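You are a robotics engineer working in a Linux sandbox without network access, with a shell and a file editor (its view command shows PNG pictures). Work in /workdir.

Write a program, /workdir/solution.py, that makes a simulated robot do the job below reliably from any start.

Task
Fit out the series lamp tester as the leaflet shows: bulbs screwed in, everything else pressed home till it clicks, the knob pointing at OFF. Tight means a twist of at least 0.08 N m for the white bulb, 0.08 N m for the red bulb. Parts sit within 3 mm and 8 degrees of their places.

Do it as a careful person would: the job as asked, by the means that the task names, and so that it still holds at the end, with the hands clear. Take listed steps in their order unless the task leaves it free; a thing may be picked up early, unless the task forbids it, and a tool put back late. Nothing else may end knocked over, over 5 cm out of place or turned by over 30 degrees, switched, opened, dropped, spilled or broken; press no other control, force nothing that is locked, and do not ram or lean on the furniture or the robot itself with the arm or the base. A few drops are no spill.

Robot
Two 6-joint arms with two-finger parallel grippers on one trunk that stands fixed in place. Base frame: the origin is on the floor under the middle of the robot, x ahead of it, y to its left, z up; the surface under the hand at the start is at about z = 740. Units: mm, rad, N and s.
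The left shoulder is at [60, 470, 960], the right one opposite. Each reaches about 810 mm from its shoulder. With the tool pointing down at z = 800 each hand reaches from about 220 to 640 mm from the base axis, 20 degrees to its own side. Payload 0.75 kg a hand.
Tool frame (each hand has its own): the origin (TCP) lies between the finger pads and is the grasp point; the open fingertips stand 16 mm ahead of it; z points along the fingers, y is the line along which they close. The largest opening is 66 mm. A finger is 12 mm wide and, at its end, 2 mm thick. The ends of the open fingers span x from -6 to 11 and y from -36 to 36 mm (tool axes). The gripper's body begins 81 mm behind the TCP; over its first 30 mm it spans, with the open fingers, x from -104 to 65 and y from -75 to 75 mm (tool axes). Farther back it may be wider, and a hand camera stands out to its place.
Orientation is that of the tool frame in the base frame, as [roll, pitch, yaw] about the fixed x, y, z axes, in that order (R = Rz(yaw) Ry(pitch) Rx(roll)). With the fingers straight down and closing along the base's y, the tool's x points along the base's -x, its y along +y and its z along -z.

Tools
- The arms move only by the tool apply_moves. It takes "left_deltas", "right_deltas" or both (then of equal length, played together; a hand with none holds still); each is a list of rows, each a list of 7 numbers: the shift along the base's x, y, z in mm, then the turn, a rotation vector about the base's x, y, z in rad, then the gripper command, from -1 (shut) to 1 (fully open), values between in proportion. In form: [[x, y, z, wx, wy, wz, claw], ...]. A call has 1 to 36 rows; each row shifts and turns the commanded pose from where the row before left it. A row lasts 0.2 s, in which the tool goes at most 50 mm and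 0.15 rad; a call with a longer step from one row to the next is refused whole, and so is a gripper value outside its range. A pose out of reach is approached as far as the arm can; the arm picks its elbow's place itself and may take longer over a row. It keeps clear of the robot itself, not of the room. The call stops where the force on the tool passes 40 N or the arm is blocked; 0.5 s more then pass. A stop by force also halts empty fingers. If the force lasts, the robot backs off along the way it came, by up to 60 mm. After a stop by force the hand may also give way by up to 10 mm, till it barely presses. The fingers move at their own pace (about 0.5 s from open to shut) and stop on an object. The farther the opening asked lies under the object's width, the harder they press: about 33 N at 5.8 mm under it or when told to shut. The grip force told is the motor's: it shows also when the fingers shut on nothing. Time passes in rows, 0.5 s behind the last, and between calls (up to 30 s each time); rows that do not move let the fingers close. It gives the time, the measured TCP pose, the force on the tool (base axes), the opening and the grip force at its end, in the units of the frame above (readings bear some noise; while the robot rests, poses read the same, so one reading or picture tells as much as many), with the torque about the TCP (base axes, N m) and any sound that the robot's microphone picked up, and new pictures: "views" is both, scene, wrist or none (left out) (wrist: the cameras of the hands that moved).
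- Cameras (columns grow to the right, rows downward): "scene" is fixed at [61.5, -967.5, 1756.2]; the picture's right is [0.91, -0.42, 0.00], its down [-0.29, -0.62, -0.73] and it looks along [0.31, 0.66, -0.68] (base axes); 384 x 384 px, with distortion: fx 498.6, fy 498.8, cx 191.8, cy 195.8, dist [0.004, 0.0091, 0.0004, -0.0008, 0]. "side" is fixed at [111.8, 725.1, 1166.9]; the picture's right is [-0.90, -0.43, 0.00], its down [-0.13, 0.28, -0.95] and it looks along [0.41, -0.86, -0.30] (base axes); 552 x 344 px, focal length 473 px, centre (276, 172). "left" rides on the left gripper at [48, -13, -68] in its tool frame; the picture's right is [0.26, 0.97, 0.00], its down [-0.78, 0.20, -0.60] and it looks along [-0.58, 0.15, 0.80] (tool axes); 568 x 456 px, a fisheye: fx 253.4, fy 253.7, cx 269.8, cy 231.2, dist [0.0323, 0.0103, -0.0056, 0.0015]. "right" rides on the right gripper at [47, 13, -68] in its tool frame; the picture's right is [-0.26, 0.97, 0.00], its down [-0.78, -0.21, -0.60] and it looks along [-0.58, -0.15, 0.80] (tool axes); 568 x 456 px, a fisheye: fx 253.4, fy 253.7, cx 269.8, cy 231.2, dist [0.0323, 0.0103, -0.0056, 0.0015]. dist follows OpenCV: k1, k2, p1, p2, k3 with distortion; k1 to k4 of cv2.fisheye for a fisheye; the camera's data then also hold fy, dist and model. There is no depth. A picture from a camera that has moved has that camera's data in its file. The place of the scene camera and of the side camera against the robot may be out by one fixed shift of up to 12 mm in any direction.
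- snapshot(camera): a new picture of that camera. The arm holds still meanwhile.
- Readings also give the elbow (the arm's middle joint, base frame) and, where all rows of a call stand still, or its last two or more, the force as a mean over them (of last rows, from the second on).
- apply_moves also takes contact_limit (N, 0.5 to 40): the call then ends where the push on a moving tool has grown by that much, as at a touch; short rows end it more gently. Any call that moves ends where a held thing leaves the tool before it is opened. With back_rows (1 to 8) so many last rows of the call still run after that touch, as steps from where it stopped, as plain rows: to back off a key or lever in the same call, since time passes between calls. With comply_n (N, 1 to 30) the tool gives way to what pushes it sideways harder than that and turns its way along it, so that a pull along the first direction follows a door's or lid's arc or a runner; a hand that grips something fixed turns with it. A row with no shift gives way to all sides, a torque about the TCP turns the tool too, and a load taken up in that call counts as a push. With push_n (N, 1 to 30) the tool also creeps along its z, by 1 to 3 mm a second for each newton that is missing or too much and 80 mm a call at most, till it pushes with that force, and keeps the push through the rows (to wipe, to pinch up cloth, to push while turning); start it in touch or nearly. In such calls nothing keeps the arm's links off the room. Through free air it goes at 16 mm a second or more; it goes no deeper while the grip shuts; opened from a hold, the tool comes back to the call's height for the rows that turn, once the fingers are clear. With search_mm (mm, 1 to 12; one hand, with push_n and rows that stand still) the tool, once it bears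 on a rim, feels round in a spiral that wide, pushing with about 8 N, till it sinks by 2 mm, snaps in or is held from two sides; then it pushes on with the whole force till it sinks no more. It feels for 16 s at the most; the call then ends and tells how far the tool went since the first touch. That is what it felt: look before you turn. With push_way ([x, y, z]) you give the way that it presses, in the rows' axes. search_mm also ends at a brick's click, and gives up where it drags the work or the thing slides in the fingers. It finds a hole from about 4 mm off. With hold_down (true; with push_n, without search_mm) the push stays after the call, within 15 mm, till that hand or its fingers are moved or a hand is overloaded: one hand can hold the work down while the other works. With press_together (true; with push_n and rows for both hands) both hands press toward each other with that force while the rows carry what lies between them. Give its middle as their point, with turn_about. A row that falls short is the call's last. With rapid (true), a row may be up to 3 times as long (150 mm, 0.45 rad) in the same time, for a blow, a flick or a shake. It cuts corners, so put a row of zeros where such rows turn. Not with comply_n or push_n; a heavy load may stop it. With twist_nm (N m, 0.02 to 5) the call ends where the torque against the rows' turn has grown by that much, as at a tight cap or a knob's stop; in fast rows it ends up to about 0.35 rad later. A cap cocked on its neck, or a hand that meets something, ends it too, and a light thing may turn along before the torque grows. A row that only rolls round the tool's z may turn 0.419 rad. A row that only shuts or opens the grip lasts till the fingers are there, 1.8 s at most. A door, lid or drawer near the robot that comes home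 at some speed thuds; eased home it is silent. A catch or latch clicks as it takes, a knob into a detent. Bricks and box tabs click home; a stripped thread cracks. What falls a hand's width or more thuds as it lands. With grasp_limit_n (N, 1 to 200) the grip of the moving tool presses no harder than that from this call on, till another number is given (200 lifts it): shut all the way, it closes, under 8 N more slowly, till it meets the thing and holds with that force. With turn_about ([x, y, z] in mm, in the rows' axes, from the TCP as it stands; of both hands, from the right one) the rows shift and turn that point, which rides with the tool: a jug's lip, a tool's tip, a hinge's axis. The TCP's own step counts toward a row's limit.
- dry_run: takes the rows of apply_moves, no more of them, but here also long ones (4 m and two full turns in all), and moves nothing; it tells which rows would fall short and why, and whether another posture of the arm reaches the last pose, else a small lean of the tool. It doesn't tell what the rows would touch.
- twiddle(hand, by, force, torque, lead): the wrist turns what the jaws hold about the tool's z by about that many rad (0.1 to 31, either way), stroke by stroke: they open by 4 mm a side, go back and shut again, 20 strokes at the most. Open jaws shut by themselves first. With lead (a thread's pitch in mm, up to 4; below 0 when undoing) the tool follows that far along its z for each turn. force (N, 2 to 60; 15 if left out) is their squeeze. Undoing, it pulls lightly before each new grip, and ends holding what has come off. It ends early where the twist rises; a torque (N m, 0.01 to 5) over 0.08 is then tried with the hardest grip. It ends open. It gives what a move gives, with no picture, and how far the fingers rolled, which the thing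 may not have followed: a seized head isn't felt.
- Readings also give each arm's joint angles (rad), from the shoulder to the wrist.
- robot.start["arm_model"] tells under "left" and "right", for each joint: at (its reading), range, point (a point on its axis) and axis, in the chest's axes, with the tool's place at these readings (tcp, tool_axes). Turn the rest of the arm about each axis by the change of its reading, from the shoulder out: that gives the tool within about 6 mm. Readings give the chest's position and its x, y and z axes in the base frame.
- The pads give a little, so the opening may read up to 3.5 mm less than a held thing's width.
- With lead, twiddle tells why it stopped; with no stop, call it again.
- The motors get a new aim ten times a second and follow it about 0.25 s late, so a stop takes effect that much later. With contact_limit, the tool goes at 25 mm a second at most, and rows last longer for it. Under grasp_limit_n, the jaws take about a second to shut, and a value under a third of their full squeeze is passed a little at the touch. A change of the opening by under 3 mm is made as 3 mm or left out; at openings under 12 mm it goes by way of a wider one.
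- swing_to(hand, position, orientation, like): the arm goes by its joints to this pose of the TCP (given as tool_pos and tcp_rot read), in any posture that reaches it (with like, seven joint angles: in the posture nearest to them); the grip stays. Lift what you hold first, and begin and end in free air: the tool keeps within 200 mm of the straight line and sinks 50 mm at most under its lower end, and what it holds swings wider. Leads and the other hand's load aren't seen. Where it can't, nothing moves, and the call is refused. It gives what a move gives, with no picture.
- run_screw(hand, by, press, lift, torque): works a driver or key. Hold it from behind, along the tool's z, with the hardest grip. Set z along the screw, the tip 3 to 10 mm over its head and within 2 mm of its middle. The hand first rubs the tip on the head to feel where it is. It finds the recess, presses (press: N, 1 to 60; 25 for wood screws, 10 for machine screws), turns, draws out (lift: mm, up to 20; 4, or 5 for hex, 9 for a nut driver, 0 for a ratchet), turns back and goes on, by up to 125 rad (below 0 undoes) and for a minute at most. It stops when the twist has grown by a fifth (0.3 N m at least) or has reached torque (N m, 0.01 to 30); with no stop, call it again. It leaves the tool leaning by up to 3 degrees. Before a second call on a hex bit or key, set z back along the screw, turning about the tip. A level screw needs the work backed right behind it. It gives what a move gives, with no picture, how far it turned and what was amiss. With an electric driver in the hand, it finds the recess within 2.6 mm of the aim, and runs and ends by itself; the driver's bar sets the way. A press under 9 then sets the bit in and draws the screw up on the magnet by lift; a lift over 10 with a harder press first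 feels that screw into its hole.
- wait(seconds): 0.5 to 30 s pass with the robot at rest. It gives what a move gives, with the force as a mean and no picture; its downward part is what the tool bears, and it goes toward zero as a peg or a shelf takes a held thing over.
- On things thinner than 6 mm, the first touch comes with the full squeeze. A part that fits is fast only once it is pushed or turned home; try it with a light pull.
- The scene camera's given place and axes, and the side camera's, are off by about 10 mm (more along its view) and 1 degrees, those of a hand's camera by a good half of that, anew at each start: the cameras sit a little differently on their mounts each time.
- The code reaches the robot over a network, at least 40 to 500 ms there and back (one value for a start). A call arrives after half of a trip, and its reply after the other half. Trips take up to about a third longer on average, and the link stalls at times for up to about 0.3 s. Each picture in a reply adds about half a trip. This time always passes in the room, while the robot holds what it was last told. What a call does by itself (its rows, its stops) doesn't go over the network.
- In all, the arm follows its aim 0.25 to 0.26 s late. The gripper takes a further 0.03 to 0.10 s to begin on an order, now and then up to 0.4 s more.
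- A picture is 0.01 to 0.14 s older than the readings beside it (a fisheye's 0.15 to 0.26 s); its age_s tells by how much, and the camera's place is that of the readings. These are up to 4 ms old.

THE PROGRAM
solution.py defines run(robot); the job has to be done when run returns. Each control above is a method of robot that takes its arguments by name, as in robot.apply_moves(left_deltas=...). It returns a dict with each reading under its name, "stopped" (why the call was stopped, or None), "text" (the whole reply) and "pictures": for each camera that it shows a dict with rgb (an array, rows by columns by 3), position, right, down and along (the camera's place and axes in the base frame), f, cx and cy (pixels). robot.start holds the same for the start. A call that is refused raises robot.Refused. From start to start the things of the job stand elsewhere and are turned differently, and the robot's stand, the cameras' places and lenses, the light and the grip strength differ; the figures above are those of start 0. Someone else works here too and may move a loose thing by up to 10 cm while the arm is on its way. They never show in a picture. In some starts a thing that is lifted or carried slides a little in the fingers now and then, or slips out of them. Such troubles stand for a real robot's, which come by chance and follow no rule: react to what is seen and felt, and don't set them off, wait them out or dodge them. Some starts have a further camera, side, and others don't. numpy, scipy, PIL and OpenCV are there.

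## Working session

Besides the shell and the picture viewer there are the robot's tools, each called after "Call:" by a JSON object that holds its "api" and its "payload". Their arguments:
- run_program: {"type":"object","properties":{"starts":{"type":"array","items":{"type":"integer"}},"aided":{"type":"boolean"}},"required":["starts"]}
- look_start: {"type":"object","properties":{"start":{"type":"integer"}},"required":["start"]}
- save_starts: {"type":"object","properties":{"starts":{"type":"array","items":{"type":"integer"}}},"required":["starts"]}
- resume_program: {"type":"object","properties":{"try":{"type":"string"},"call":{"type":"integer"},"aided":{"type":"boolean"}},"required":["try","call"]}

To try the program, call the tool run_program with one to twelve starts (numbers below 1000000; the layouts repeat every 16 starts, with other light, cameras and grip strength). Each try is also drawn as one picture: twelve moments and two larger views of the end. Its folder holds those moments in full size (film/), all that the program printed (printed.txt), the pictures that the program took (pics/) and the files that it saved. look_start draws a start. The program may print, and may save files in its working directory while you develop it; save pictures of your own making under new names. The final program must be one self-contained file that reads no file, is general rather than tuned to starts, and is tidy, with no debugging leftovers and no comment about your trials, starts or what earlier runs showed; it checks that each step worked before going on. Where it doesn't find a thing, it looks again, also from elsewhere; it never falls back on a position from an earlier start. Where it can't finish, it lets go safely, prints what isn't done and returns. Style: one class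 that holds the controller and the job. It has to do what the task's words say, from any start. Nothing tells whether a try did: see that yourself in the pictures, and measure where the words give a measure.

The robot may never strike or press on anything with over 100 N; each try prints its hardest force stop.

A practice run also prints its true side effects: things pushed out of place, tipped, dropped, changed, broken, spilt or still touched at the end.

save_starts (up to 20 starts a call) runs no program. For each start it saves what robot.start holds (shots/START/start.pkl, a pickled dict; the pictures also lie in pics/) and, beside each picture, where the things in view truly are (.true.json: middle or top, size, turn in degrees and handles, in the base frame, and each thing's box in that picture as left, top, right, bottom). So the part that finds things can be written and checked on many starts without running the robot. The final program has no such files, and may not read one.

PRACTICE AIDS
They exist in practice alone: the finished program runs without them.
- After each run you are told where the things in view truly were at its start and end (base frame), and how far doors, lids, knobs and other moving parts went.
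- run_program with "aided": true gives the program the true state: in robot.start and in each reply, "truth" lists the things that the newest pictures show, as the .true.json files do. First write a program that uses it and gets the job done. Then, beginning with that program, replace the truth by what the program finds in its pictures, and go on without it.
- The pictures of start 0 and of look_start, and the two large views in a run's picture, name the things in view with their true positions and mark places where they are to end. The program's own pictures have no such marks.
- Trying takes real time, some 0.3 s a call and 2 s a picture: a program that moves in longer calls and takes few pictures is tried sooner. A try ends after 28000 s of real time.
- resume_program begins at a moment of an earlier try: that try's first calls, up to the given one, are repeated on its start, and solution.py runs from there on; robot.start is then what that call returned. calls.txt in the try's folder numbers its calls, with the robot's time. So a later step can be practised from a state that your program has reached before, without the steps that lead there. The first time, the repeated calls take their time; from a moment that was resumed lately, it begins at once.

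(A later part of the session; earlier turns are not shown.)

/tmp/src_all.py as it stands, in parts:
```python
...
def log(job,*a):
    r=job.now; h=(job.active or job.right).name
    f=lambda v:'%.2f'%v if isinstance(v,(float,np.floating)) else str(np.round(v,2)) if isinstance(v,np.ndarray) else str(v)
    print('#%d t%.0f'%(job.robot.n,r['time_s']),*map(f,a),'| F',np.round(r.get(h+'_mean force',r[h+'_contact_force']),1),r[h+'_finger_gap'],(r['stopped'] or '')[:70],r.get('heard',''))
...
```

Call:
{"api": "run_program", "payload": {"starts": [34,35,36,38,40,41,42,43], "aided": true}}

```text
start 34: the program ran to its end; ended at 4668 s after 2049 calls; force stops 1, the hardest at 40 N; side effects: none; picture: runs/025_start34/film.png
truly, at the start (base frame, mm): white bulb middle [681.0, 154.0, 759.0], turned -28.0 degrees; red bulb middle [613.0, 267.0, 768.0], turned -144.0 degrees; china fuse carrier middle [651.0, -351.0, 757.0], turned 0.0 degrees; china fuse carrier middle [542.0, -368.0, 763.0], turned -175.0 degrees; yellow test capacitor middle [328.0, 87.0, 752.0], turned 55.0 degrees; blue test capacitor middle [507.0, 160.0, 764.0], turned -59.0 degrees; green test capacitor middle [290.0, 262.0, 758.0], turned 6.0 degrees; black shorting link middle [606.0, -429.0, 754.0], turned 1.0 degrees; black shorting link middle [358.0, -419.0, 746.0], turned 105.0 degrees; black shorting link middle [370.0, -354.0, 751.0], turned 46.0 degrees; regulator knob middle [440.0, -437.0, 754.0], turned -90.0 degrees; orange neon lens middle [526.0, -454.0, 748.0], turned -150.0 degrees; series lamp tester middle [510.0, -65.0, 782.0], turned -90.0 degrees; tester job board middle [510.0, -65.0, 753.0], turned -90.0 degrees
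truly, at the end (base frame, mm): white bulb middle [556.0, 55.0, 831.0], turned -58.0 degrees; red bulb middle [558.0, -20.0, 831.0], turned 123.0 degrees; china fuse carrier middle [561.0, -175.0, 810.0], turned 92.0 degrees; china fuse carrier middle [559.0, -105.0, 810.0], turned -88.0 degrees; yellow test capacitor middle [458.0, 62.0, 815.0], turned 79.0 degrees; blue test capacitor middle [460.0, 12.0, 815.0], turned 139.0 degrees; green test capacitor middle [462.0, -43.0, 815.0], turned 99.0 degrees; black shorting link middle [426.0, -109.0, 810.0], turned -90.0 degrees; black shorting link middle [496.0, -107.0, 810.0], turned 92.0 degrees; black shorting link middle [461.0, -100.0, 810.0], turned 90.0 degrees; regulator knob middle [455.0, -181.0, 802.0], turned -89.0 degrees; orange neon lens middle [511.0, -65.0, 801.0], turned 127.0 degrees; blue work t-shirt middle [478.0, -561.0, 781.0], its own corners (two of the hem, then the upper outer ends) [[384.0, -570.0, 743.0], [487.0, -544.0, 742.0], [397.0, -688.0, 752.0], [409.0, -503.0, 741.0]], the middle of its top edge [586.0, -593.0, 744.0], 12% lying open
#498 t1086 TROUBLE the fingers did not close on it | F [-2.3 -0.2  1.1] 65.9  
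#513 t1116 TROUBLE it slipped out of the fingers | F [-2.5  0.7 -0.7] 0.0 stopped in row 21 (right hand): the #1144 t2526 TROUBLE it was not found | F [-4.1 -3.   0.8] 59.2  
#1462 t3286 TROUBLE it was not found | F [-4.7  3.7  1. ] 53.3  
#1690 t3858 TROUBLE it was not found | F [-5.3  4.2  0.3] 53.3  
DONE MB 322 cpu 285 t 4667.7

start 35: the program ran to its end; ended at 2038 s after 895 calls; force stops 0; side effects: none; picture: runs/025_start35/film.png
truly, at the start (base frame, mm): white bulb middle [585.0, 310.0, 786.0], turned -90.0 degrees; red bulb middle [676.0, 488.0, 760.0], turned -93.0 degrees; china fuse carrier middle [664.0, -146.0, 757.0], turned 18.0 degrees; china fuse carrier middle [516.0, -213.0, 760.0], turned 127.0 degrees; yellow test capacitor middle [324.0, 317.0, 752.0], turned -119.0 degrees; blue test capacitor middle [319.0, 233.0, 755.0], turned -86.0 degrees; green test capacitor middle [535.0, 416.0, 767.0], turned 28.0 degrees; black shorting link middle [581.0, -247.0, 755.0], turned 87.0 degrees; black shorting link middle [650.0, -207.0, 751.0], turned 11.0 degrees; black shorting link middle [387.0, -171.0, 755.0], turned -2.0 degrees; regulator knob middle [407.0, -287.0, 754.0], turned 97.0 degrees; orange neon lens middle [518.0, -312.0, 750.0], turned 116.0 degrees; dark running coil middle [465.0, -720.0, 774.0], turned 0.0 degrees; dark running coil middle [465.0, -620.0, 774.0], turned 0.0 degrees; bright starting coil middle [465.0, -770.0, 774.0], turned 0.0 degrees; bright starting coil middle [535.0, -720.0, 774.0], turned 0.0 degrees
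truly, at the end (base frame, mm): white bulb middle [559.0, 203.0, 831.0], turned -9.0 degrees; red bulb middle [560.0, 128.0, 831.0], turned 148.0 degrees; china fuse carrier middle [562.0, -27.0, 810.0], turned 91.0 degrees; china fuse carrier middle [560.0, 43.0, 810.0], turned 91.0 degrees; yellow test capacitor middle [462.0, 211.0, 815.0], turned -20.0 degrees; blue test capacitor middle [463.0, 161.0, 815.0], turned 75.0 degrees; green test capacitor middle [464.0, 106.0, 815.0], turned 29.0 degrees; black shorting link middle [428.0, 40.0, 810.0], turned 92.0 degrees; black shorting link middle [463.0, 41.0, 810.0], turned 91.0 degrees; black shorting link middle [498.0, 42.0, 810.0], turned 91.0 degrees; regulator knob middle [456.0, -32.0, 802.0], turned -90.0 degrees; orange neon lens middle [513.0, 84.0, 801.0], turned -147.0 degrees; blue work t-shirt middle [476.0, -409.0, 779.0], its own corners (two of the hem, then the upper outer ends) [[383.0, -420.0, 742.0], [488.0, -393.0, 742.0], [398.0, -540.0, 752.0], [408.0, -353.0, 741.0]], the middle of its top edge [586.0, -444.0, 744.0], 12% lying open
#90 t195 TROUBLE the fingers did not close on it | F [0.7 0.5 1.6] 33.8  
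#122 t289 TROUBLE it didn't find its socket | F [-0.4 -0.1  0.3] 15.8  
#470 t1045 TROUBLE it is no longer where it was | F [-2.7  4.3  1.8] 35.0  
#673 t1483 TROUBLE it doesn't click home | F [-0.1 -0.4 -1.7] 0.0  
DONE MB 294 cpu 99 t 2038.0

start 36: the program ran to its end; ended at 1671 s after 763 calls; force stops 1, the hardest at 40 N; side effects: none; picture: runs/025_start36/film.png
truly, at the start (base frame, mm): white bulb middle [595.0, 302.0, 768.0], turned 135.0 degrees; red bulb middle [590.0, 369.0, 768.0], turned 165.0 degrees; china fuse carrier middle [680.0, -227.0, 760.0], turned 4.0 degrees; china fuse carrier middle [711.0, -288.0, 752.0], turned 16.0 degrees; yellow test capacitor middle [366.0, 241.0, 753.0], turned 18.0 degrees; blue test capacitor middle [492.0, 298.0, 764.0], turned -100.0 degrees; green test capacitor middle [417.0, 385.0, 762.0], turned 130.0 degrees; black shorting link middle [641.0, -272.0, 768.0], turned 65.0 degrees; black shorting link middle [488.0, -344.0, 751.0], turned -98.0 degrees; black shorting link middle [433.0, -268.0, 755.0], turned 141.0 degrees; regulator knob middle [547.0, -315.0, 758.0], turned -109.0 degrees; orange neon lens middle [475.0, -296.0, 757.0], turned -102.0 degrees; series lamp tester middle [560.0, 35.0, 782.0], turned -90.0 degrees; tester job board middle [560.0, 35.0, 753.0], turned -90.0 degrees
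truly, at the end (base frame, mm): white bulb middle [611.0, 151.0, 831.0], turned 113.0 degrees; red bulb middle [611.0, 76.0, 831.0], turned 94.0 degrees; china fuse carrier middle [610.0, -9.0, 810.0], turned 90.0 degrees; china fuse carrier middle [610.0, -79.0, 810.0], turned -90.0 degrees; yellow test capacitor middle [514.0, 161.0, 815.0], turned 14.0 degrees; blue test capacitor middle [514.0, 111.0, 815.0], turned -160.0 degrees; green test capacitor middle [515.0, 56.0, 815.0], turned 165.0 degrees; black shorting link middle [548.0, -9.0, 810.0], turned 90.0 degrees; black shorting link middle [478.0, -10.0, 810.0], turned 91.0 degrees; black shorting link middle [513.0, -9.0, 810.0], turned 90.0 degrees; regulator knob middle [506.0, -83.0, 802.0], turned -87.0 degrees; orange neon lens middle [564.0, 33.0, 801.0], turned -56.0 degrees; blue work t-shirt middle [525.0, -459.0, 779.0], its own corners (two of the hem, then the upper outer ends) [[433.0, -470.0, 742.0], [538.0, -444.0, 742.0], [447.0, -588.0, 752.0], [459.0, -403.0, 741.0]], the middle of its top edge [636.0, -493.0, 744.0], 12% lying open
DONE MB 280 cpu 75 t 1671.0

start 38: the program ran to its end; ended at 1655 s after 839 calls; force stops 0; side effects: none; picture: runs/025_start38/film.png
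truly, at the start (base frame, mm): white bulb middle [631.0, 248.0, 769.0], turned -173.0 degrees; red bulb middle [688.0, 331.0, 765.0], turned 14.0 degrees; china fuse carrier middle [705.0, -246.0, 752.0], turned 12.0 degrees; china fuse carrier middle [596.0, -351.0, 760.0], turned -124.0 degrees; yellow test capacitor middle [361.0, 129.0, 752.0], turned 46.0 degrees; blue test capacitor middle [384.0, 223.0, 755.0], turned -147.0 degrees; green test capacitor middle [426.0, 374.0, 757.0], turned -15.0 degrees; black shorting link middle [527.0, -274.0, 755.0], turned -124.0 degrees; black shorting link middle [715.0, -341.0, 746.0], turned -104.0 degrees; black shorting link middle [460.0, -368.0, 755.0], turned 113.0 degrees; regulator knob middle [571.0, -279.0, 758.0], turned 86.0 degrees; orange neon lens middle [460.0, -287.0, 757.0], turned 6.0 degrees; series lamp tester middle [560.0, -15.0, 782.0], turned -90.0 degrees; tester job board middle [560.0, -15.0, 753.0], turned -90.0 degrees
truly, at the end (base frame, mm): white bulb middle [608.0, 102.0, 831.0], turned 143.0 degrees; red bulb middle [609.0, 27.0, 831.0], turned 130.0 degrees; china fuse carrier middle [610.0, -128.0, 810.0], turned -89.0 degrees; china fuse carrier middle [609.0, -58.0, 810.0], turned -89.0 degrees; yellow test capacitor middle [511.0, 110.0, 815.0], turned 83.0 degrees; blue test capacitor middle [512.0, 60.0, 815.0], turned 70.0 degrees; green test capacitor middle [513.0, 5.0, 815.0], turned 107.0 degrees; black shorting link middle [512.0, -60.0, 810.0], turned 92.0 degrees; black shorting link middle [477.0, -60.0, 810.0], turned 91.0 degrees; black shorting link middle [547.0, -59.0, 810.0], turned 91.0 degrees; regulator knob middle [505.0, -133.0, 802.0], turned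 -89.0 degrees; orange neon lens middle [562.0, -17.0, 801.0], turned -23.0 degrees; blue work t-shirt middle [527.0, -512.0, 784.0], its own corners (two of the hem, then the upper outer ends) [[433.0, -520.0, 743.0], [537.0, -494.0, 742.0], [446.0, -637.0, 752.0], [459.0, -453.0, 741.0]], the middle of its top edge [636.0, -544.0, 744.0], 12% lying open
#293 t572 TROUBLE it is no longer where it was | F [-4.4 -2.3  1. ] 35.0  
#302 t602 TROUBLE it is no longer where it was | F [0.3 0.5 1.5] 35.0  
#354 t712 TROUBLE: put down anyhow | F [ 6.3  2.9 -2.9] 54.9  
DONE MB 292 cpu 77 t 1654.6

start 40: the program ran to its end; ended at 2067 s after 1033 calls; force stops 1, the hardest at 41 N; side effects: none; picture: runs/025_start40/film.png
truly, at the start (base frame, mm): white bulb middle [609.0, 260.0, 769.0], turned -27.0 degrees; red bulb middle [699.0, 239.0, 762.0], turned -65.0 degrees; china fuse carrier middle [573.0, -261.0, 760.0], turned 162.0 degrees; china fuse carrier middle [493.0, -286.0, 760.0], turned -102.0 degrees; yellow test capacitor middle [445.0, 232.0, 761.0], turned 68.0 degrees; blue test capacitor middle [387.0, 202.0, 755.0], turned -178.0 degrees; green test capacitor middle [383.0, 128.0, 757.0], turned 108.0 degrees; black shorting link middle [512.0, -361.0, 755.0], turned 0.0 degrees; black shorting link middle [711.0, -321.0, 746.0], turned -84.0 degrees; black shorting link middle [681.0, -380.0, 755.0], turned 22.0 degrees; regulator knob middle [425.0, -339.0, 755.0], turned -71.0 degrees; orange neon lens middle [436.0, -268.0, 757.0], turned 91.0 degrees; series lamp tester middle [560.0, -15.0, 782.0], turned -90.0 degrees; tester job board middle [560.0, -15.0, 753.0], turned -90.0 degrees; blue work t-shirt middle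 [527.0, -512.0, 784.0], its own corners (two of the hem, then the upper outer ends) [[433.0, -520.0, 743.0], [537.0, -494.0, 742.0], [446.0, -637.0, 752.0], [459.0, -453.0, 741.0]], the middle of its top edge [636.0, -544.0, 744.0], 12% lying open
truly, at the end (base frame, mm): white bulb middle [605.0, 103.0, 831.0], turned -163.0 degrees; red bulb middle [607.0, 28.0, 831.0], turned -68.0 degrees; china fuse carrier middle [610.0, -127.0, 810.0], turned -88.0 degrees; china fuse carrier middle [608.0, -57.0, 810.0], turned -88.0 degrees; yellow test capacitor middle [508.0, 110.0, 815.0], turned -144.0 degrees; blue test capacitor middle [509.0, 60.0, 815.0], turned 173.0 degrees; green test capacitor middle [511.0, 5.0, 815.0], turned -98.0 degrees; black shorting link middle [511.0, -60.0, 810.0], turned 92.0 degrees; black shorting link middle [545.0, -59.0, 810.0], turned 91.0 degrees; black shorting link middle [476.0, -61.0, 810.0], turned 92.0 degrees; regulator knob middle [505.0, -133.0, 802.0], turned -88.0 degrees; orange neon lens middle [560.0, -17.0, 801.0], turned 44.0 degrees; blue work t-shirt middle [527.0, -512.0, 784.0], its own corners (two of the hem, then the upper outer ends) [[433.0, -520.0, 743.0], [537.0, -494.0, 742.0], [446.0, -637.0, 752.0], [459.0, -453.0, 741.0]], the middle of its top edge [636.0, -544.0, 744.0], 12% lying open
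#225 t476 TROUBLE it didn't find its socket | F [-1.  -0.7 -0.6] 31.9  
#352 t700 TROUBLE the fingers did not close on it | F [ 1.6 -2.3 -0.9] 40.7  
#461 t945 TROUBLE it is no longer where it was | F [0.3 0.1 1.2] 48.0  
#540 t1089 TROUBLE it doesn't click home | F [ 0.2 -0.7 -2.1] 0.0  
#693 t1369 TROUBLE it doesn't sit in its place | F [-4.5  1.   1.2] 0.0  
DONE MB 281 cpu 91 t 2066.5

start 41: the program ran to its end; ended at 2121 s after 991 calls; force stops 0; side effects: none; picture: runs/025_start41/film.png
truly, at the start (base frame, mm): white bulb middle [723.0, 283.0, 760.0], turned 70.0 degrees; red bulb middle [635.0, 290.0, 786.0], turned -90.0 degrees; china fuse carrier middle [598.0, -278.0, 760.0], turned -88.0 degrees; china fuse carrier middle [683.0, -308.0, 760.0], turned -1.0 degrees; yellow test capacitor middle [357.0, 329.0, 753.0], turned 20.0 degrees; blue test capacitor middle [291.0, 206.0, 755.0], turned 23.0 degrees; green test capacitor middle [341.0, 59.0, 758.0], turned 36.0 degrees; black shorting link middle [431.0, -261.0, 755.0], turned 109.0 degrees; black shorting link middle [490.0, -309.0, 755.0], turned 38.0 degrees; black shorting link middle [466.0, -392.0, 751.0], turned 107.0 degrees; regulator knob middle [527.0, -366.0, 758.0], turned -59.0 degrees; orange neon lens middle [625.0, -362.0, 757.0], turned 64.0 degrees; series lamp tester middle [560.0, -15.0, 782.0], turned -90.0 degrees; tester job board middle [560.0, -15.0, 753.0], turned -90.0 degrees
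truly, at the end (base frame, mm): white bulb middle [608.0, 107.0, 831.0], turned -167.0 degrees; red bulb middle [610.0, 32.0, 831.0], turned -72.0 degrees; china fuse carrier middle [611.0, -53.0, 810.0], turned -88.0 degrees; china fuse carrier middle [613.0, -123.0, 810.0], turned -88.0 degrees; yellow test capacitor middle [511.0, 114.0, 815.0], turned 85.0 degrees; blue test capacitor middle [512.0, 65.0, 815.0], turned -73.0 degrees; green test capacitor middle [514.0, 10.0, 815.0], turned 120.0 degrees; black shorting link middle [548.0, -54.0, 810.0], turned 92.0 degrees; black shorting link middle [513.0, -55.0, 810.0], turned 92.0 degrees; black shorting link middle [478.0, -56.0, 810.0], turned 92.0 degrees; regulator knob middle [507.0, -129.0, 802.0], turned -91.0 degrees; orange neon lens middle [563.0, -12.0, 801.0], turned 91.0 degrees; blue work t-shirt middle [527.0, -509.0, 779.0], its own corners (two of the hem, then the upper outer ends) [[434.0, -520.0, 742.0], [538.0, -493.0, 742.0], [448.0, -639.0, 752.0], [459.0, -453.0, 741.0]], the middle of its top edge [636.0, -543.0, 744.0], 12% lying open
#107 t267 TROUBLE it didn't find its socket | F [-7.5 -8.9  4.1] 16.5  
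#340 t735 TROUBLE it doesn't sit in its place | F [-4.4 -5.3  0.3] 0.0  
#625 t1349 TROUBLE it doesn't sit in its place | F [ 1.6 -4.  -2.7] 0.0  
DONE MB 295 cpu 89 t 2121.2

start 42: the program ran to its end; ended at 2104 s after 1004 calls; force stops 0; side effects: none; picture: runs/025_start42/film.png
truly, at the start (base frame, mm): white bulb middle [690.0, 140.0, 760.0], turned 120.0 degrees; red bulb middle [585.0, 240.0, 786.0], turned -90.0 degrees; china fuse carrier middle [461.0, -428.0, 760.0], turned -90.0 degrees; china fuse carrier middle [578.0, -434.0, 758.0], turned -90.0 degrees; yellow test capacitor middle [468.0, 174.0, 761.0], turned 24.0 degrees; blue test capacitor middle [359.0, 127.0, 755.0], turned 71.0 degrees; green test capacitor middle [337.0, 241.0, 757.0], turned -54.0 degrees; black shorting link middle [362.0, -337.0, 746.0], turned 162.0 degrees; black shorting link middle [514.0, -291.0, 770.0], turned 98.0 degrees; black shorting link middle [410.0, -290.0, 770.0], turned -90.0 degrees; regulator knob middle [485.0, -370.0, 758.0], turned -90.0 degrees; orange neon lens middle [540.0, -346.0, 757.0], turned -142.0 degrees; series lamp tester middle [510.0, -65.0, 782.0], turned -90.0 degrees; tester job board middle [510.0, -65.0, 753.0], turned -90.0 degrees
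truly, at the end (base frame, mm): white bulb middle [561.0, 51.0, 831.0], turned 5.0 degrees; red bulb middle [561.0, -24.0, 831.0], turned -83.0 degrees; china fuse carrier middle [560.0, -179.0, 810.0], turned -90.0 degrees; china fuse carrier middle [560.0, -109.0, 810.0], turned -90.0 degrees; yellow test capacitor middle [464.0, 60.0, 815.0], turned 76.0 degrees; blue test capacitor middle [464.0, 10.0, 815.0], turned 75.0 degrees; green test capacitor middle [464.0, -45.0, 815.0], turned -140.0 degrees; black shorting link middle [428.0, -110.0, 810.0], turned 90.0 degrees; black shorting link middle [463.0, -110.0, 810.0], turned 90.0 degrees; black shorting link middle [498.0, -110.0, 810.0], turned -90.0 degrees; regulator knob middle [455.0, -183.0, 802.0], turned -93.0 degrees; orange neon lens middle [513.0, -68.0, 801.0], turned 44.0 degrees; blue work t-shirt middle [477.0, -562.0, 784.0], its own corners (two of the hem, then the upper outer ends) [[383.0, -570.0, 743.0], [487.0, -544.0, 742.0], [396.0, -687.0, 752.0], [409.0, -503.0, 741.0]], the middle of its top edge [586.0, -594.0, 744.0], 12% lying open
#281 t562 TROUBLE it didn't find its socket | F [ 0.5  1.2 -0.8] 32.0  
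#516 t1011 TROUBLE it doesn't sit in its place | F [-3.9  4.3 -0.1] 0.0  
DONE MB 329 cpu 101 t 2104.3

start 43: the program ran to its end; ended at 1833 s after 723 calls; force stops 0; side effects: none; picture: runs/025_start43/film.png
truly, at the start (base frame, mm): white bulb middle [574.0, 332.0, 768.0], turned 177.0 degrees; red bulb middle [749.0, 302.0, 760.0], turned 106.0 degrees; china fuse carrier middle [630.0, -140.0, 768.0], turned -90.0 degrees; china fuse carrier middle [473.0, -165.0, 774.0], turned 115.0 degrees; yellow test capacitor middle [368.0, 448.0, 753.0], turned -36.0 degrees; blue test capacitor middle [486.0, 330.0, 764.0], turned -107.0 degrees; green test capacitor middle [324.0, 482.0, 758.0], turned -10.0 degrees; black shorting link middle [453.0, -257.0, 755.0], turned 7.0 degrees; black shorting link middle [655.0, -246.0, 755.0], turned 87.0 degrees; black shorting link middle [445.0, -182.0, 755.0], turned 24.0 degrees; regulator knob middle [583.0, -248.0, 758.0], turned -40.0 degrees; orange neon lens middle [638.0, -286.0, 748.0], turned 165.0 degrees; series lamp tester middle [560.0, 85.0, 782.0], turned -90.0 degrees; tester job board middle [560.0, 85.0, 753.0], turned -90.0 degrees; blue work t-shirt middle [527.0, -412.0, 784.0], its own corners (two of the hem, then the upper outer ends) [[433.0, -420.0, 743.0], [537.0, -394.0, 742.0], [446.0, -537.0, 752.0], [459.0, -353.0, 741.0]], the middle of its top edge [636.0, -444.0, 744.0], 12% lying open
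truly, at the end (base frame, mm): white bulb middle [574.0, 331.0, 768.0], turned 175.0 degrees; red bulb middle [749.0, 302.0, 760.0], turned 106.0 degrees; china fuse carrier middle [611.0, 39.0, 810.0], turned -90.0 degrees; china fuse carrier middle [610.0, -28.0, 816.0], turned 167.0 degrees; yellow test capacitor middle [368.0, 448.0, 753.0], turned -36.0 degrees; blue test capacitor middle [486.0, 330.0, 764.0], turned -107.0 degrees; green test capacitor middle [324.0, 482.0, 758.0], turned -10.0 degrees; black shorting link middle [548.0, 39.0, 810.0], turned 90.0 degrees; black shorting link middle [478.0, 39.0, 810.0], turned 91.0 degrees; black shorting link middle [513.0, 39.0, 810.0], turned 89.0 degrees; regulator knob middle [505.0, -34.0, 802.0], turned -88.0 degrees; orange neon lens middle [564.0, 81.0, 801.0], turned 167.0 degrees; blue work t-shirt middle [527.0, -412.0, 784.0], its own corners (two of the hem, then the upper outer ends) [[433.0, -420.0, 743.0], [537.0, -394.0, 742.0], [446.0, -537.0, 752.0], [459.0, -353.0, 741.0]], the middle of its top edge [636.0, -444.0, 744.0], 12% lying open; series lamp tester middle [560.0, 84.0, 782.0], turned -90.0 degrees; tester job board middle [560.0, 84.0, 753.0], turned -90.0 degrees; tester leaflet middle [840.0, 12.0, 873.0], turned -89.0 degrees
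#675 t1738 TROUBLE no free way | F [6.8 5.2 0.4] 0.0  
#691 t1769 TROUBLE no free way | F [6.8 5.  0.1] 0.0  
#707 t1801 TROUBLE no free way | F [ 6.6  4.7 -0.1] 0.0  
#723 t1832 TROUBLE no free way | F [ 5.7  4.  -0.1] 0.0  
Not done: fuse, green capacitor, blue capacitor, yellow capacitor, red bulb, white bulb
INCOMPLETE MB 388 cpu 138 t 1832.4
```

```bash
cd /workdir; cp -r src src_bak8; cat > lg.sh <<'E'
#!/bin/bash
# lg.sh run from to [exclude]: log lines between call numbers
awk -v a=$2 -v b=$3 '/^#/{n=substr($1,2)+0} n>=a&&n<=b' runs/$1/log.txt | grep -vE "${4:-^checkpoint}" | sed -E 's/np.float64//g; s/ +/ /g; s/\[ /[/g; s/ \]/]/g; s/capacitor/cap/g; s/ t[0-9]+ / /; s/stopped in row.*/STOP/' | cut -c1-${5:-170}
E
./lg.sh 025_start43 330 730
```

```text
#331 in hand [-0.19 0.09 -0.12 0. -0. -0.] 0.46 (err [1. 0. 1.] tilt 0/1) | F [-2.1 3.5 2.1] 31.9 
#334 touch [0.48 -0.11 13.49] | F [-2. 2.8 3.9] 31.9 
#335 wiggled [0.58 -0.28 10.15] | F [-0.9 2. 1.4] 31.9 
#336 push 7 3 [-0.03 0.17 2.68] 0.01 | F [-2.1 2.7 6.7] 31.9 
#337 push 11 7.00 [0.22 -0.05 2.52] 0.01 | F [-3. 3.1 10.7] 31.9 
#338 push 15 10.50 [0.21 0.04 2.41] 0.01 | F [-4.4 4.5 14.6] 31.9 
#339 eased [0.58 -0.57 2.64] | F [-3.6 1.2 -0.7] 31.9 
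#341 press with left [0.04 -0.17 -0.98] 0.00 3.00 | F [1.7 -3. -2.8] 56.9 
#348 tip on [1.4 -0.95 1.81] 0.01 | F [-2.1 2.5 2.6] 0.0 
#349 push 10 6 [1.74 -1.28 1.53] 0.01 | F [-2.2 2.8 9.1] 0.0 
#350 push 14 9.00 [1.76 -1.41 1.35] 0.01 | F [2.3 -1.7 13.6] 0.0 
#351 push 18 12.80 [1.34 -0.69 0.33] 0.01 | F [1.6 -0.8 17.3] 0.0 snap
#357 confirm [0.61 1.47 1.29 0.17] 0.55 0.68 (err [-0. 0. 0.] tilt 1/0) | F [-0.7 0.1 1.4] 0.0 
== fuse [50. -45.] MB 281 cpu 60
#362 inspected [('fuse', 1.4), ('white bulb', 0.03)] (err [-0. -0. -0.] tilt 1/0) | F [-8.8 -2.2 0.6] 57.4 
#362 plan fuse 2.83 right [0.6 -0.01 -0.8] [False, False] | F [-8.8 -2.2 0.6] 57.4 
#364 before the grip [-0. 0.11 -0.21 -0.01 0. -0.] 0.82 0.93 0.46 | F [-1.5 -1.4 1.] 35.4 
#368 at the grip [-0.22 -0.87 0.02] 0.00 | F [1.3 0.8 0.7] 35.4 
#369 gap 21.00 22 | F [-0. 0.8 2.8] 21.0 
#371 in hand [-1.3 -1. -0.3 0. 0.06 -0.] 0.49 (err [0. -0. -1.] tilt 3/1) | F [0.2 0.1 -2.6] 21.0 
#373 in hand [0.33 0.06 -0.35 -0. 0.01 -0.] 0.60 (err [0. -0. -1.] tilt 89/91) | F [-0.2 -0.7 0.8] 21.0 
#375 set down [-190. -75. 27.95] [-0.05 0.07 0.72] | F [-2. -4.3 5.4] 21.0 
#383 inspected [('fuse', 0.31), ('white bulb', 0.0)] (err [-1. -1. -1.] tilt 90/90) | F [-4.5 3.4 0.8] 0.0 
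#385 inspected [('fuse', 0.44), ('white bulb', 0.02)] (err [-1. -1. -0.] tilt 90/90) | F [-3.3 7.8 0.3] 0.0 
#385 plan fuse 1.62 left [0.7 -0.02 -0.71] [True] | F [-3.3 7.8 0.3] 0.0 
#387 before the grip [0.26 0.48 0.31 -0.01 -0.01 -0.] 0.81 0.87 0.51 | F [2. -4.8 -2.3] 35.0 
#391 at the grip [-0.1 -0.27 0.61] 0.00 | F [1.1 -4.6 -2.5] 35.0 
#392 gap 20.90 22 | F [1.1 -3.9 -0.9] 20.9 
#394 in hand [-0.47 -0.04 0.55 0.02 -0. 0.01] 0.53 (err [1. -1. 0.] tilt 91/90) | F [0.3 -1.4 -2.8] 20.9 
#396 in hand [0.29 0. -0.02 -0. 0.02 -0.] 0.60 (err [0. -0. -1.] tilt 1/3) | F [-6. 6. -0.] 20.9 
#398 in hand [0.08 -0.06 -0.14 -0. 0.01 -0.] 0.60 (err [1. -0. -1.] tilt 1/2) | F [-4.4 5.3 0.7] 20.9 
#401 touch [-0.35 -2.14 11.3] | F [-4.8 4.3 3.4] 20.9 
#402 wiggled [0.47 -2.65 10.81] | F [-2.7 3.1 2.8] 20.9 
#403 wiggled [1.04 -3.23 10.8] | F [0.6 -0.7 3.1] 20.9 
#404 wiggled [0.63 -3.24 10.79] | F [-1.1 1.2 3.] 20.9 
#407 in hand [0.08 -0.04 -0.27 -0. 0.01 -0.] 0.61 (err [1. 0. -1.] tilt 1/1) | F [0.2 -0.3 -2.9] 20.9 
#410 touch [0.65 1.45 9.66] | F [0.1 -2.2 4.3] 20.9 
#411 wiggled [0.22 1.29 7.36] | F [-2.1 0.2 5.2] 20.9 
#412 push 7 3 [0.19 0.03 5.27] 0.01 | F [-3.1 -1.2 11.2] 20.9 
#413 push 11 4 [0.29 0.01 5.27] 0.01 | F [-5.9 3.9 10.4] 20.9 
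#414 push 15 8.70 [0.17 0.05 4.05] 0.01 | F [-5.6 3.8 14.1] 20.9 
#415 eased [0.19 1.1 3.84] | F [2.5 -2.9 0.5] 20.9 
#417 press with left [0.44 -0.44 -0.79] 0.08 3.84 | F [1.8 -1.4 -3.1] 45.9 
#422 tip on [1.73 -1.27 4.93] 0.01 | F [0.1 1.1 3.9] 0.0 
#423 push 10 6 [1.73 -1.26 4.71] 0.01 | F [-2.3 1.8 9.9] 0.0 
#424 push 14 9.50 [1.66 -1.66 4.33] 0.02 | F [-1.6 1.9 13.7] 0.0 
#425 push 18 14.30 [1.53 0.2 -0.06] 0.01 | F [1. 0.3 17.9] 0.0 snap
#431 confirm [0.44 0.06 0.5 0.06] 0.39 0.24 (err [-1. 0. -0.] tilt 1/0) | F [-0.2 0.2 1.2] 0.0 
== fuse [50. -115.] MB 281 cpu 76
#436 inspected [('fuse', 0.88), ('white bulb', 0.01)] (err [-5. -2. -7.] tilt 25/106) | F [-4.8 -1.6 0.6] 30.0 
#436 plan fuse 1.70 right [0.49 -0.3 -0.82] [True] | F [-4.8 -1.6 0.6] 30.0 
#438 before the grip [-0.11 -0.02 0.21 0. 0. 0.01] 0.81 0.97 0.64 | F [0.5 0.5 1.5] 35.0 
#440 at the grip [-0.9 0.15 0.03] 0.01 | F [-2.6 -3. 1.8] 35.0 
#441 gap 20.90 22 | F [-1.6 -1.4 2.] 20.9 
#443 in hand [-0.62 -1.77 -0.19 0.03 -0.05 -0.] 0.62 (err [-5. -1. -7.] tilt 28/106) | F [3.1 3.3 -3.] 20.9 
#445 in hand [-0.13 -0.14 -0.55 -0.01 0.02 -0.] 0.55 (err [0. -6. -6.] tilt 1/90) | F [-3.8 -4.6 0.7] 20.9 
#447 in hand [-0.12 -0.07 -0.12 -0. 0.01 0.] 0.56 (err [-0. -6. -6.] tilt 1/91) | F [-5.2 -5.4 1.] 20.9 
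#448 touch [-1.88 -1.7 3.87] | F [-5.1 -6.2 1.1] 20.9 
#449 push 7 3 [0.82 0.06 0.58] 0.01 | F [0.6 2.5 6.9] 20.9 
#450 push 11 8.20 [1.22 -0.2 0.18] 0.01 | F [-0.3 -0.8 9.4] 20.9 
#451 push 15 13.70 [1.47 -0.42 0.09] 0.02 | F [0.9 1.8 15.4] 20.9 
#452 eased [-0.92 -1.55 0.09] | F [0.8 -0.1 -0.8] 20.9 
#454 press with right [0.53 0.31 -0.79] 0.05 3.00 | F [1.2 1.7 -2.9] 29.9 
#459 tip on [-0.2 1.77 3.34] 0.01 | F [1.7 1.2 2.1] 0.0 
#460 push 10 6 [-0.45 1.28 0.31] 0.01 | F [0.2 0. 8.2] 0.0 
#461 push 14 10.70 [-0.29 1.21 0.19] 0.01 | F [-4. -3.3 13.1] 0.0 
#462 push 18 16.70 [-0.2 0.99 0.23] 0.00 | F [-4. -3.5 18.3] 0.0 
#463 push 22 21.90 [-0.1 0.78 0.13] 0.00 | F [-0.4 0.2 24.1] 0.0 
#464 rocked [-0.1 0.8 0.14] 0.00 | F [-0.6 -0.5 23.8] 0.0 
#465 push 26 24.10 [-0. 0.7 0.03] 0.00 | F [-0.1 -0.4 26.3] 0.0 
#466 rocked [0.04 0.7 0.05] 0.00 | F [1.3 1.4 25.4] 0.0 
#467 push 30 28.60 [0.04 0.69 -0.06] 0.01 | F [-0. 0.5 30.4] 0.0 
#468 rocked [0.04 0.69 -0.06] 0.00 | F [0.6 1.1 29.3] 0.0 
#469 push 33 31.10 [0.15 0.57 -0.17] 0.00 | F [-1. -0.5 33.4] 0.0 
#470 rocked [0.06 0.53 -0.08] 0.01 | F [1.5 1. 32.4] 0.0 
#472 press with right [0.53 0.31 -0.79] 0.05 3.00 | F [0. 0.7 -2.1] 0.0 
#476 tip on [0.97 -1.04 1.12] 0.01 | F [-0.4 0.7 1.6] 0.0 
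#477 push 10 6 [1.19 -1.13 0.13] 0.01 | F [-0.5 -0.4 8.6] 0.0 
#478 push 14 10.80 [1.33 -1.34 -0.] 0.01 | F [-4. -3.3 13.6] 0.0 
#479 push 18 15.90 [1.51 -1.44 -0.07] 0.01 | F [-2. -2. 19.] 0.0 
#480 push 22 18.30 [1.61 -1.52 0.04] 0.01 | F [-3.4 -3.2 21.1] 0.0 
#481 rocked [1.58 -1.48 -0.01] 0.01 | F [-4. -3.6 20.5] 0.0 
#482 push 26 24.60 [1.82 -1.57 -0.19] 0.01 | F [-2.9 -2. 29.3] 0.0 
#483 rocked [1.89 -1.47 -0.2] 0.01 | F [-2.6 -1.5 29.4] 0.0 
#484 push 30 25.60 [1.9 -1.57 -0.1] 0.01 | F [-4.7 -3.7 29.5] 0.0 
#485 rocked [1.87 -1.54 -0.09] 0.00 | F [-5.3 -4.8 28.2] 0.0 
#486 push 33 29.90 [2.11 -1.66 -0.28] 0.01 | F [1.2 1.3 33.5] 0.0 
#487 rocked [2. -1.67 -0.09] 0.01 | F [-3.5 -3.3 30.8] 0.0 
#493 confirm [19.83 22.79 89.73 0.41] 0.48 0.29 (err [-0. -0. -1.] tilt 90/90) | F [0.6 0.4 1.2] 0.0 
#495 confirm [19.83 22.72 89.48 0.34] 0.46 0.25 (err [-0. -0. -1.] tilt 90/90) | F [0.7 0.4 1.3] 0.0 
#497 confirm [19.83 22.73 89.54 0.28] 0.46 0.28 (err [-0. -0. -1.] tilt 90/90) | F [0.4 0.4 1.1] 0.0 
#497 TROUBLE it doesn't sit in its place | F [0.4 0.4 1.1] 0.0 
#501 inspected [('fuse', 0.09), ('white bulb', 0.0)] (err [-0. -0. -1.] tilt 90/90) | F [-5.3 -6.6 -0.] 0.0 
#503 inspected [('fuse', 0.08), ('white bulb', 0.0)] (err [-0. -0. -1.] tilt 91/90) | F [6.7 4.8 -1.] 0.0 
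#505 inspected [('fuse', 0.08), ('white bulb', 0.0)] (err [-0. -0. -1.] tilt 90/90) | F [0.5 0.5 1.5] 0.0 
#515 inspected [('fuse', 0.03), ('white bulb', 0.03)] (err [154. -40. -49.] tilt 91/0) | F [0.3 -0.1 1.6] 0.0 
#517 inspected [('fuse', 0.02), ('white bulb', 0.03)] (err [194. -310. 2.] tilt 148/78) | F [-7.4 -5.5 1.] 0.0 
#519 inspected [('fuse', 0.06), ('white bulb', 0.03)] (err [151. 23. -64.] tilt 83/90) | F [7. 5.6 -2.6] 0.0 
#523 inspected [('fuse', 0.13), ('white bulb', 0.01)] (err [147. -100. -48.] tilt 81/90) | F [-5.4 -3.8 1.2] 0.0 
#525 inspected [('fuse', 0.14), ('white bulb', 0.01)] (err [147. -110. -50.] tilt 71/90) | F [6.6 4.7 -2.5] 0.0 
#527 inspected [('fuse', 0.15), ('white bulb', 0.01)] (err [147. -106. -50.] tilt 71/90) | F [3.6 2.2 -2.3] 0.0 
#532 inspected [('fuse', 0.05), ('white bulb', 0.03)] (err [148. 25. -41.] tilt 100/0) | F [-1.8 0.5 1.3] 0.0 
#534 inspected [('fuse', 0.04), ('white bulb', 0.03)] (err [151. 26. -43.] tilt 89/0) | F [6.3 -3.7 -1.7] 0.0 
#536 inspected [('fuse', 0.03), ('white bulb', 0.02)] (err [154. 23. -48.] tilt 91/0) | F [-7.2 3.8 0.4] 0.0 
#540 inspected [('fuse', 0.11), ('white bulb', 0.02)] (err [149. 77. -44.] tilt 57/0) | F [-6.5 6. 0.9] 0.0 
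#542 inspected [('fuse', 0.04), ('white bulb', 0.02)] (err [166. 67. -55.] tilt 19/0) | F [-2.6 0. 1.1] 0.0 
#544 inspected [('fuse', 0.08), ('white bulb', 0.03)] (err [163. 67. -46.] tilt 55/0) | F [6.4 -0.9 -2.9] 0.0 
#577 TROUBLE no free way | F [-4.8 -4.3 -0.8] 0.0 
#581 inspected [('fuse', 0.09), ('white bulb', 0.01)] (err [160. -141. -68.] tilt 94/90) | F [5.9 3.2 -3.] 0.0 
#583 inspected [('fuse', 0.1), ('white bulb', 0.02)] (err [156. -144. -67.] tilt 67/90) | F [-0.4 0.1 -2.2] 0.0 
#585 inspected [('fuse', 0.1), ('white bulb', 0.02)] (err [149. -136. -50.] tilt 75/90) | F [-3.3 -2.4 1.6] 0.0 
#595 inspected [('fuse', 0.14), ('white bulb', 0.03)] (err [146. -132. -58.] tilt 5/90) | F [6.9 4.6 -2.6] 0.0 
#597 inspected [('fuse', 0.11), ('white bulb', 0.01)] (err [146. -132. -58.] tilt 5/90) | F [4.6 3.4 -2.5] 0.0 
#601 inspected [('fuse', 0.06), ('white bulb', 0.03)] (err [153. -121. -61.] tilt 82/90) | F [4.3 3.4 -2.6] 0.0 
#603 inspected [('fuse', 0.18), ('white bulb', 0.02)] (err [149. -134. -51.] tilt 72/90) | F [0.3 0.4 -2.5] 0.0 
#605 inspected [('fuse', 0.17), ('white bulb', 0.03)] (err [149. -134. -51.] tilt 71/90) | F [-5.2 -3.8 1.6] 0.0 
#605 plan fuse inf left [-0.03 1. 0.] [] | F [-5.2 -3.8 1.6] 0.0 
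#605 TROUBLE there is no way to take it | F [-5.2 -3.8 1.6] 0.0 
#609 inspected [('fuse', 0.2), ('white bulb', 0.01)] (err [149. -133. -51.] tilt 63/90) | F [-7.8 -3. 0.6] 0.0 
#611 inspected [('fuse', 0.15), ('white bulb', 0.01)] (err [146. -132. -58.] tilt 3/90) | F [-8.9 -3.5 0.6] 0.0 
#613 inspected [('fuse', 0.12), ('white bulb', 0.03)] (err [146. -129. -58.] tilt 2/90) | F [7.2 4.6 -2.7] 0.0 
#623 inspected [('fuse', 0.07), ('white bulb', 0.02)] (err [155. -133. -67.] tilt 62/90) | F [4.8 3.2 -2.8] 0.0 
#625 inspected [('fuse', 0.06), ('white bulb', 0.02)] (err [156. -136. -65.] tilt 76/90) | F [2.2 2. -2.6] 0.0 
#627 inspected [('fuse', 0.05), ('white bulb', 0.02)] (err [157. -136. -67.] tilt 71/90) | F [-1.9 -1.5 1.] 0.0 
#639 inspected [('fuse', 0.1), ('white bulb', 0.02)] (err [141. -22. -63.] tilt 34/90) | F [1. 0.1 -2.4] 0.0 
#641 inspected [('fuse', 0.06), ('white bulb', 0.02)] (err [144. -21. -66.] tilt 12/90) | F [-4.6 -3.4 1.1] 0.0 
#643 inspected [('fuse', 0.09), ('white bulb', 0.02)] (err [143. -23. -65.] tilt 26/90) | F [-6. -1.2 2.2] 0.0 
#659 TROUBLE no free way | F [-8.6 -1.5 -1.9] 0.0 
#675 TROUBLE no free way | F [6.8 5.2 0.4] 0.0 
#691 TROUBLE no free way | F [6.8 5. 0.1] 0.0 
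#707 TROUBLE no free way | F [6.6 4.7 -0.1] 0.0 
#723 TROUBLE no free way | F [5.7 4. -0.1] 0.0 
Stopped: the fuse could not be fitted: it doesn't sit in its place, no free way, there is no way to take it.
Not done: fuse, green cap, blue cap, yellow cap, red bulb, white bulb
INCOMPLETE MB 388 cpu 138 t 1832.4
```

```bash
cd /workdir; for r in 34 35 36 38 40 41 42; do echo "--- $r"; grep -E "TROUBLE" runs/025_start$r/log.txt | sed -E 's/ t[0-9]+ TROUBLE//; s/\| F.*//' | tr '\n' ';'; echo; done; ./lg.sh 025_start34 740 1150 'push|rocked|turned|bulb at|checkp' 120 | sed 's/| F.*//' | awk 'NR<45'
```

```text
--- 34
#334 it doesn't click home ;#498 the fingers did not close on it ;#513 it slipped out of the fingers ;#1144 it was not found ;#1462 it was not found ;#1690 it was not found ;
--- 35
#90 the fingers did not close on it ;#122 it didn't find its socket ;#470 it is no longer where it was ;#673 it doesn't click home ;
--- 36

--- 38
#293 it is no longer where it was ;#302 it is no longer where it was ;#354: put down anyhow ;
--- 40
#225 it didn't find its socket ;#352 the fingers did not close on it ;#461 it is no longer where it was ;#540 it doesn't click home ;#693 it doesn't sit in its place ;
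--- 41
#107 it didn't find its socket ;#340 it doesn't sit in its place ;#625 it doesn't sit in its place ;
--- 42
#281 it didn't find its socket ;#516 it doesn't sit in its place ;
#836 confirm [0.23 -0.34 0.6 0.] 0.55 0.76 (err [0. 0. -1.] tilt 1/0) 
== white bulb [52. 115.] MB 322 cpu 88
#873 inspected [('white bulb', 0.11)] (err [9. -23. 2.] tilt 87/78) 
#876 inspected [('white bulb', 0.08)] (err [7. -25. 4.] tilt 96/78) 
#878 inspected [('white bulb', 0.02)] (err [7. -26. 1.] tilt 87/78) 
#883 inspected [('white bulb', 0.03)] (err [46. -168. 16.] tilt 165/78) 
#885 inspected [('white bulb', 0.03)] (err [47. -169. 14.] tilt 165/78) 
#887 inspected [('white bulb', 0.03)] (err [46. -168. 15.] tilt 165/78) 
#892 inspected [('white bulb', 0.01)] (err [22. -228. 24.] tilt 163/78) 
#894 inspected [('white bulb', 0.01)] (err [26. -246. 15.] tilt 6/78) 
#896 inspected [('white bulb', 0.03)] (err [20. -237. 5.] tilt 60/78) 
#900 inspected [('white bulb', 0.01)] (err [34. -411. 17.] tilt 171/78) 
#902 inspected [('white bulb', 0.01)] (err [31. -405. 3.] tilt 76/78) 
#904 inspected [('white bulb', 0.01)] (err [31. -403. 0.] tilt 78/78) 
#941 inspected [('white bulb', 0.03)] (err [2. -23. 5.] tilt 93/78) 
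#943 inspected [('white bulb', 0.01)] (err [15. -16. 3.] tilt 102/78) 
#945 inspected [('white bulb', 0.36)] (err [1. -1. -0.] tilt 78/78) 
#949 inspected [('white bulb', 0.09)] (err [10. -20. 3.] tilt 93/78) 
#951 inspected [('white bulb', 0.09)] (err [10. -20. 4.] tilt 94/78) 
#953 inspected [('white bulb', 0.02)] (err [10. -18. 3.] tilt 83/78) 
#963 inspected [('white bulb', 0.08)] (err [7. -13. 13.] tilt 137/78) 
#966 inspected [('white bulb', 0.09)] (err [9. -23. 2.] tilt 89/78) 
#968 inspected [('white bulb', 0.02)] (err [10. -18. 4.] tilt 79/78) 
#972 inspected [('white bulb', 0.02)] (err [40. -125. 13.] tilt 22/78) 
#974 inspected [('white bulb', 0.03)] (err [33. -109. 11.] tilt 161/78) 
#976 inspected [('white bulb', 0.04)] (err [32. -116. 12.] tilt 168/78) 
#981 inspected [('white bulb', 0.04)] (err [26. -156. 16.] tilt 7/78) 
#983 inspected [('white bulb', 0.03)] (err [26. -156. 16.] tilt 6/78) 
#985 inspected [('white bulb', 0.03)] (err [25. -160. 20.] tilt 2/78) 
#990 inspected [('white bulb', 0.02)] (err [144. -20. 7.] tilt 81/78) 
#992 inspected [('white bulb', 0.0)] (err [140. -26. 8.] tilt 99/78) 
#995 inspected [('white bulb', 0.0)] (err [140. -39. -2.] tilt 73/78) 
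#1033 inspected [('white bulb', 0.11)] (err [9. -23. 2.] tilt 89/78) 
#1035 inspected [('white bulb', 0.06)] (err [0. -9. 16.] tilt 154/78) 
#1037 inspected [('white bulb', 0.11)] (err [8. -22. -2.] tilt 70/78) 
#1047 inspected [('white bulb', 0.07)] (err [6. -25. 4.] tilt 99/78) 
#1049 inspected [('white bulb', 0.09)] (err [10. -20. 3.] tilt 91/78) 
#1051 inspected [('white bulb', 0.09)] (err [10. -20. 2.] tilt 90/78) 
#1056 inspected [('white bulb', 0.03)] (err [32. -162. 10.] tilt 158/78) 
#1058 inspected [('white bulb', 0.02)] (err [27. -176. 5.] tilt 87/78) 
#1060 inspected [('white bulb', 0.04)] (err [29. -158. 16.] tilt 10/78) 
#1065 inspected [('white bulb', 0.02)] (err [142. -40. -1.] tilt 98/78) 
#1067 inspected [('white bulb', 0.02)] (err [141. -40. -1.] tilt 95/78) 
#1069 inspected [('white bulb', 0.02)] (err [136. -36. 2.] tilt 93/78) 
```

```bash
cd /workdir; (python3 rp.py 025_start43; python3 rp.py 025_start35;  python3 rp.py 025_start41; python3 rp.py 025_start42) > /tmp/rp1.txt 2>&1 & (python3 rp.py 025_start34; python3 rp.py 025_start40; python3 rp.py 025_start38; python3 rp.py 025_start36) > /tmp/rp2.txt 2>&1 & sleep 1; echo started
```

```text
started
```

```bash
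cd /workdir; X='rocked|checkp|push (14|18|22|26|30)'; for a in "34 300 345" "35 78 135" "35 640 690"; do set -- $a; echo "--- $a"; ./lg.sh 025_start$1 $2 $3 "$X" 130 | sed -E 's/\| F \[[^]]*\]//'; done
```

```text
--- 34 300 345
#301 before the grip [-0.02 0.11 0.1 -0. 0. -0.] 0.44 0.79 0.54  45.8 
#306 at the grip [0.25 1.03 -0.66] 0.01  45.8 
#307 gap 31.90 33  31.9 
#309 in hand [-2.44 -0.06 0.76 0. -0.09 -0.] 0.55 (err [-0. -1. 0.] tilt 110/111)  31.7 
#311 in hand [3.04 0.12 7.19 -0. 0.07 -0.] 0.46 (err [1. -1. -0.] tilt 5/7)  31.7 
#313 in hand [-0.11 -0.1 0.23 -0. -0.01 -0.] 0.44 (err [2. -1. -1.] tilt 1/2)  31.7 
#316 touch [-0.24 0.42 14.7]  31.7 
#317 wiggled [-0.39 2.84 14.77]  31.7 
#318 wiggled [-2.59 4.85 13.08]  31.7 
#319 wiggled [-3.25 1.89 10.24]  31.7 
#320 push 7 3 [-0.19 -2.08 -0.48] 0.01  31.7 
#321 push 11 10.20 [-2.09 -2.76 -3.94] 0.01  31.7 
#322 eased [-5.75 -0.9 -4.04]  31.7 
#324 press with right [0. 0. -1.] 0.00 3.00  56.7 
#331 tip on [1.23 0.07 3.63] 0.01  0.0 
#332 push 10 6 [-1.27 -2.37 -6.11] 0.01  0.0 
#334 TROUBLE it doesn't click home  0.0 
--- 35 78 135
#80 inspected [('lens', 0.23)] (err [1. 0. 0.] tilt 23/139)  66.0 
#82 inspected [('lens', 0.23)] (err [1. -0. 1.] tilt 58/139)  66.0 
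#82 plan lens 2.06 right [0.08 -0.21 -0.97] [True]  66.0 
#85 before the grip [-0.19 -0.2 -0.07 -0. -0. -0.] 0.34 0.54 0.52  31.0 
#88 at the grip [-0.48 -0.07 0.81] 0.00  31.0 
#89 gap 21.10 18  21.1 
#90 TROUBLE the fingers did not close on it  33.8 
#95 inspected [('lens', 0.37)] (err [-2. -1. 1.] tilt 76/134)  34.1 
#95 plan lens 2.48 right [0.43 -0.33 -0.84] [True, False]  34.1 
#97 before the grip [-0.36 -0.4 0.03 -0. -0. 0.] 0.36 0.41 0.62  31.0 
#101 at the grip [-0.29 0.15 -0.48] 0.00  31.0 
#102 gap 20.60 18  20.6 
#104 in hand [-0.71 -0.22 0.41 -0. 0.03 0.] 0.65 (err [-1. -1. 0.] tilt 78/135)  20.6 
#106 in hand [-1.74 0.36 2.09 -0. 0.17 0.] 0.52 (err [2. 3. -0.] tilt 10/102)  20.6 
#108 in hand [-0.01 -0.02 0.35 -0. 0. 0.] 0.38 (err [1. 4. -0.] tilt 0/96)  20.6 
#110 touch [0.59 1.57 11.33]  20.6 
#111 wiggled [3.08 1.17 8.07]  16.1 
#112 wiggled [5.62 -2.1 7.51]  16.1 
#113 wiggled [6.57 -4.36 6.99]  15.8 
#116 in hand [-3.58 -0.06 -1.14 0. -0.07 -0.] 0.38 (err [1. 1. -1.] tilt 4/90)  15.8 
#118 touch [0.97 2.47 10.95]  15.8 
#119 wiggled [3.02 3.22 10.99]  15.8 
#120 wiggled [2.85 1.99 10.61]  15.8 
#121 wiggled [4.04 1.23 10.61]  15.8 
#122 TROUBLE it didn't find its socket  15.8 
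#125 in hand [-0.39 0.08 -0.03 0. 0.02 -0.] 0.53 (err [1. -1. -1.] tilt 13/91)  15.8 
#127 set down [-190. -170. 8.46] [-0.8 -0.91 -0.93]  15.8 
#134 inspected [('lens', 0.28)] (err [0. -1. -0.] tilt 83/90)  25.9 
--- 35 640 690
#642 at the grip [-1.21 0.62 -0.31] 0.00  37.9 
#643 gap 23.50 25  23.5 
#645 in hand [7.97 0.55 7.11 -0.01 0.49 -0.] 0.41 (err [3. 0. -12.] tilt 62/90)  23.5 
#647 in hand [0.24 -0.01 -0.1 -0. 0. -0.] 0.63 (err [-10. 4. -5.] tilt 1/28)  23.5 
#649 in hand [0.06 -0.03 -0.14 -0. -0. -0.] 0.67 (err [-10. 5. -4.] tilt 0/28)  23.5 
#650 touch [-0.67 -0.62 11.89]  23.5 
#651 wiggled [-0.53 -0.8 11.78]  23.5 
#652 wiggled [-1.89 -1.28 11.67]  23.5 
#653 wiggled [-2.39 -2.01 11.58]  23.5 
#656 in hand [0.06 -0.18 3.65 -0. 0.09 -0.] 0.68 (err [-11. 5. -8.] tilt 6/27)  23.5 
#659 touch [0.03 -1.66 9.11]  23.5 
#660 push 7 3 [3.94 -1.23 1.71] 0.01  23.5 
#661 push 11 9.60 [5.47 -1.71 -0.6] 0.02  23.5 
#662 push 15 16.50 [7.12 -1.79 -2.67] 0.02  23.5 
#663 eased [7.61 -3.5 -3.19]  23.5 
#665 press with left [0. 0. -1.] 0.00 3.00  33.6 
#670 tip on [1.17 -1.87 1.35] 0.00  0.0 
#671 push 10 6 [-2.34 0.31 -6.25] 0.02  0.0 
#673 TROUBLE it doesn't click home  0.0 
#677 inspected [('yellow cap', 0.26)] (err [-1. 0. -0.] tilt 63/63)  0.0 
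#679 inspected [('yellow cap', 0.33)] (err [-1. 0. -0.] tilt 63/63)  0.0 
#679 plan yellow cap 1.37 left [0.83 -0.32 -0.45] [True]  0.0 
#682 before the grip [0.13 -0.02 -0.02 0. 0. -0.] 0.41 0.77 0.59  37.9 
#686 at the grip [0.54 -0.96 -0.43] 0.01  37.9 
#687 gap 23.50 25  23.5 
#689 in hand [0.54 1.22 0.45 -0.03 0.02 0.] 0.56 (err [-0. -0. -1.] tilt 63/64)  23.5 
```

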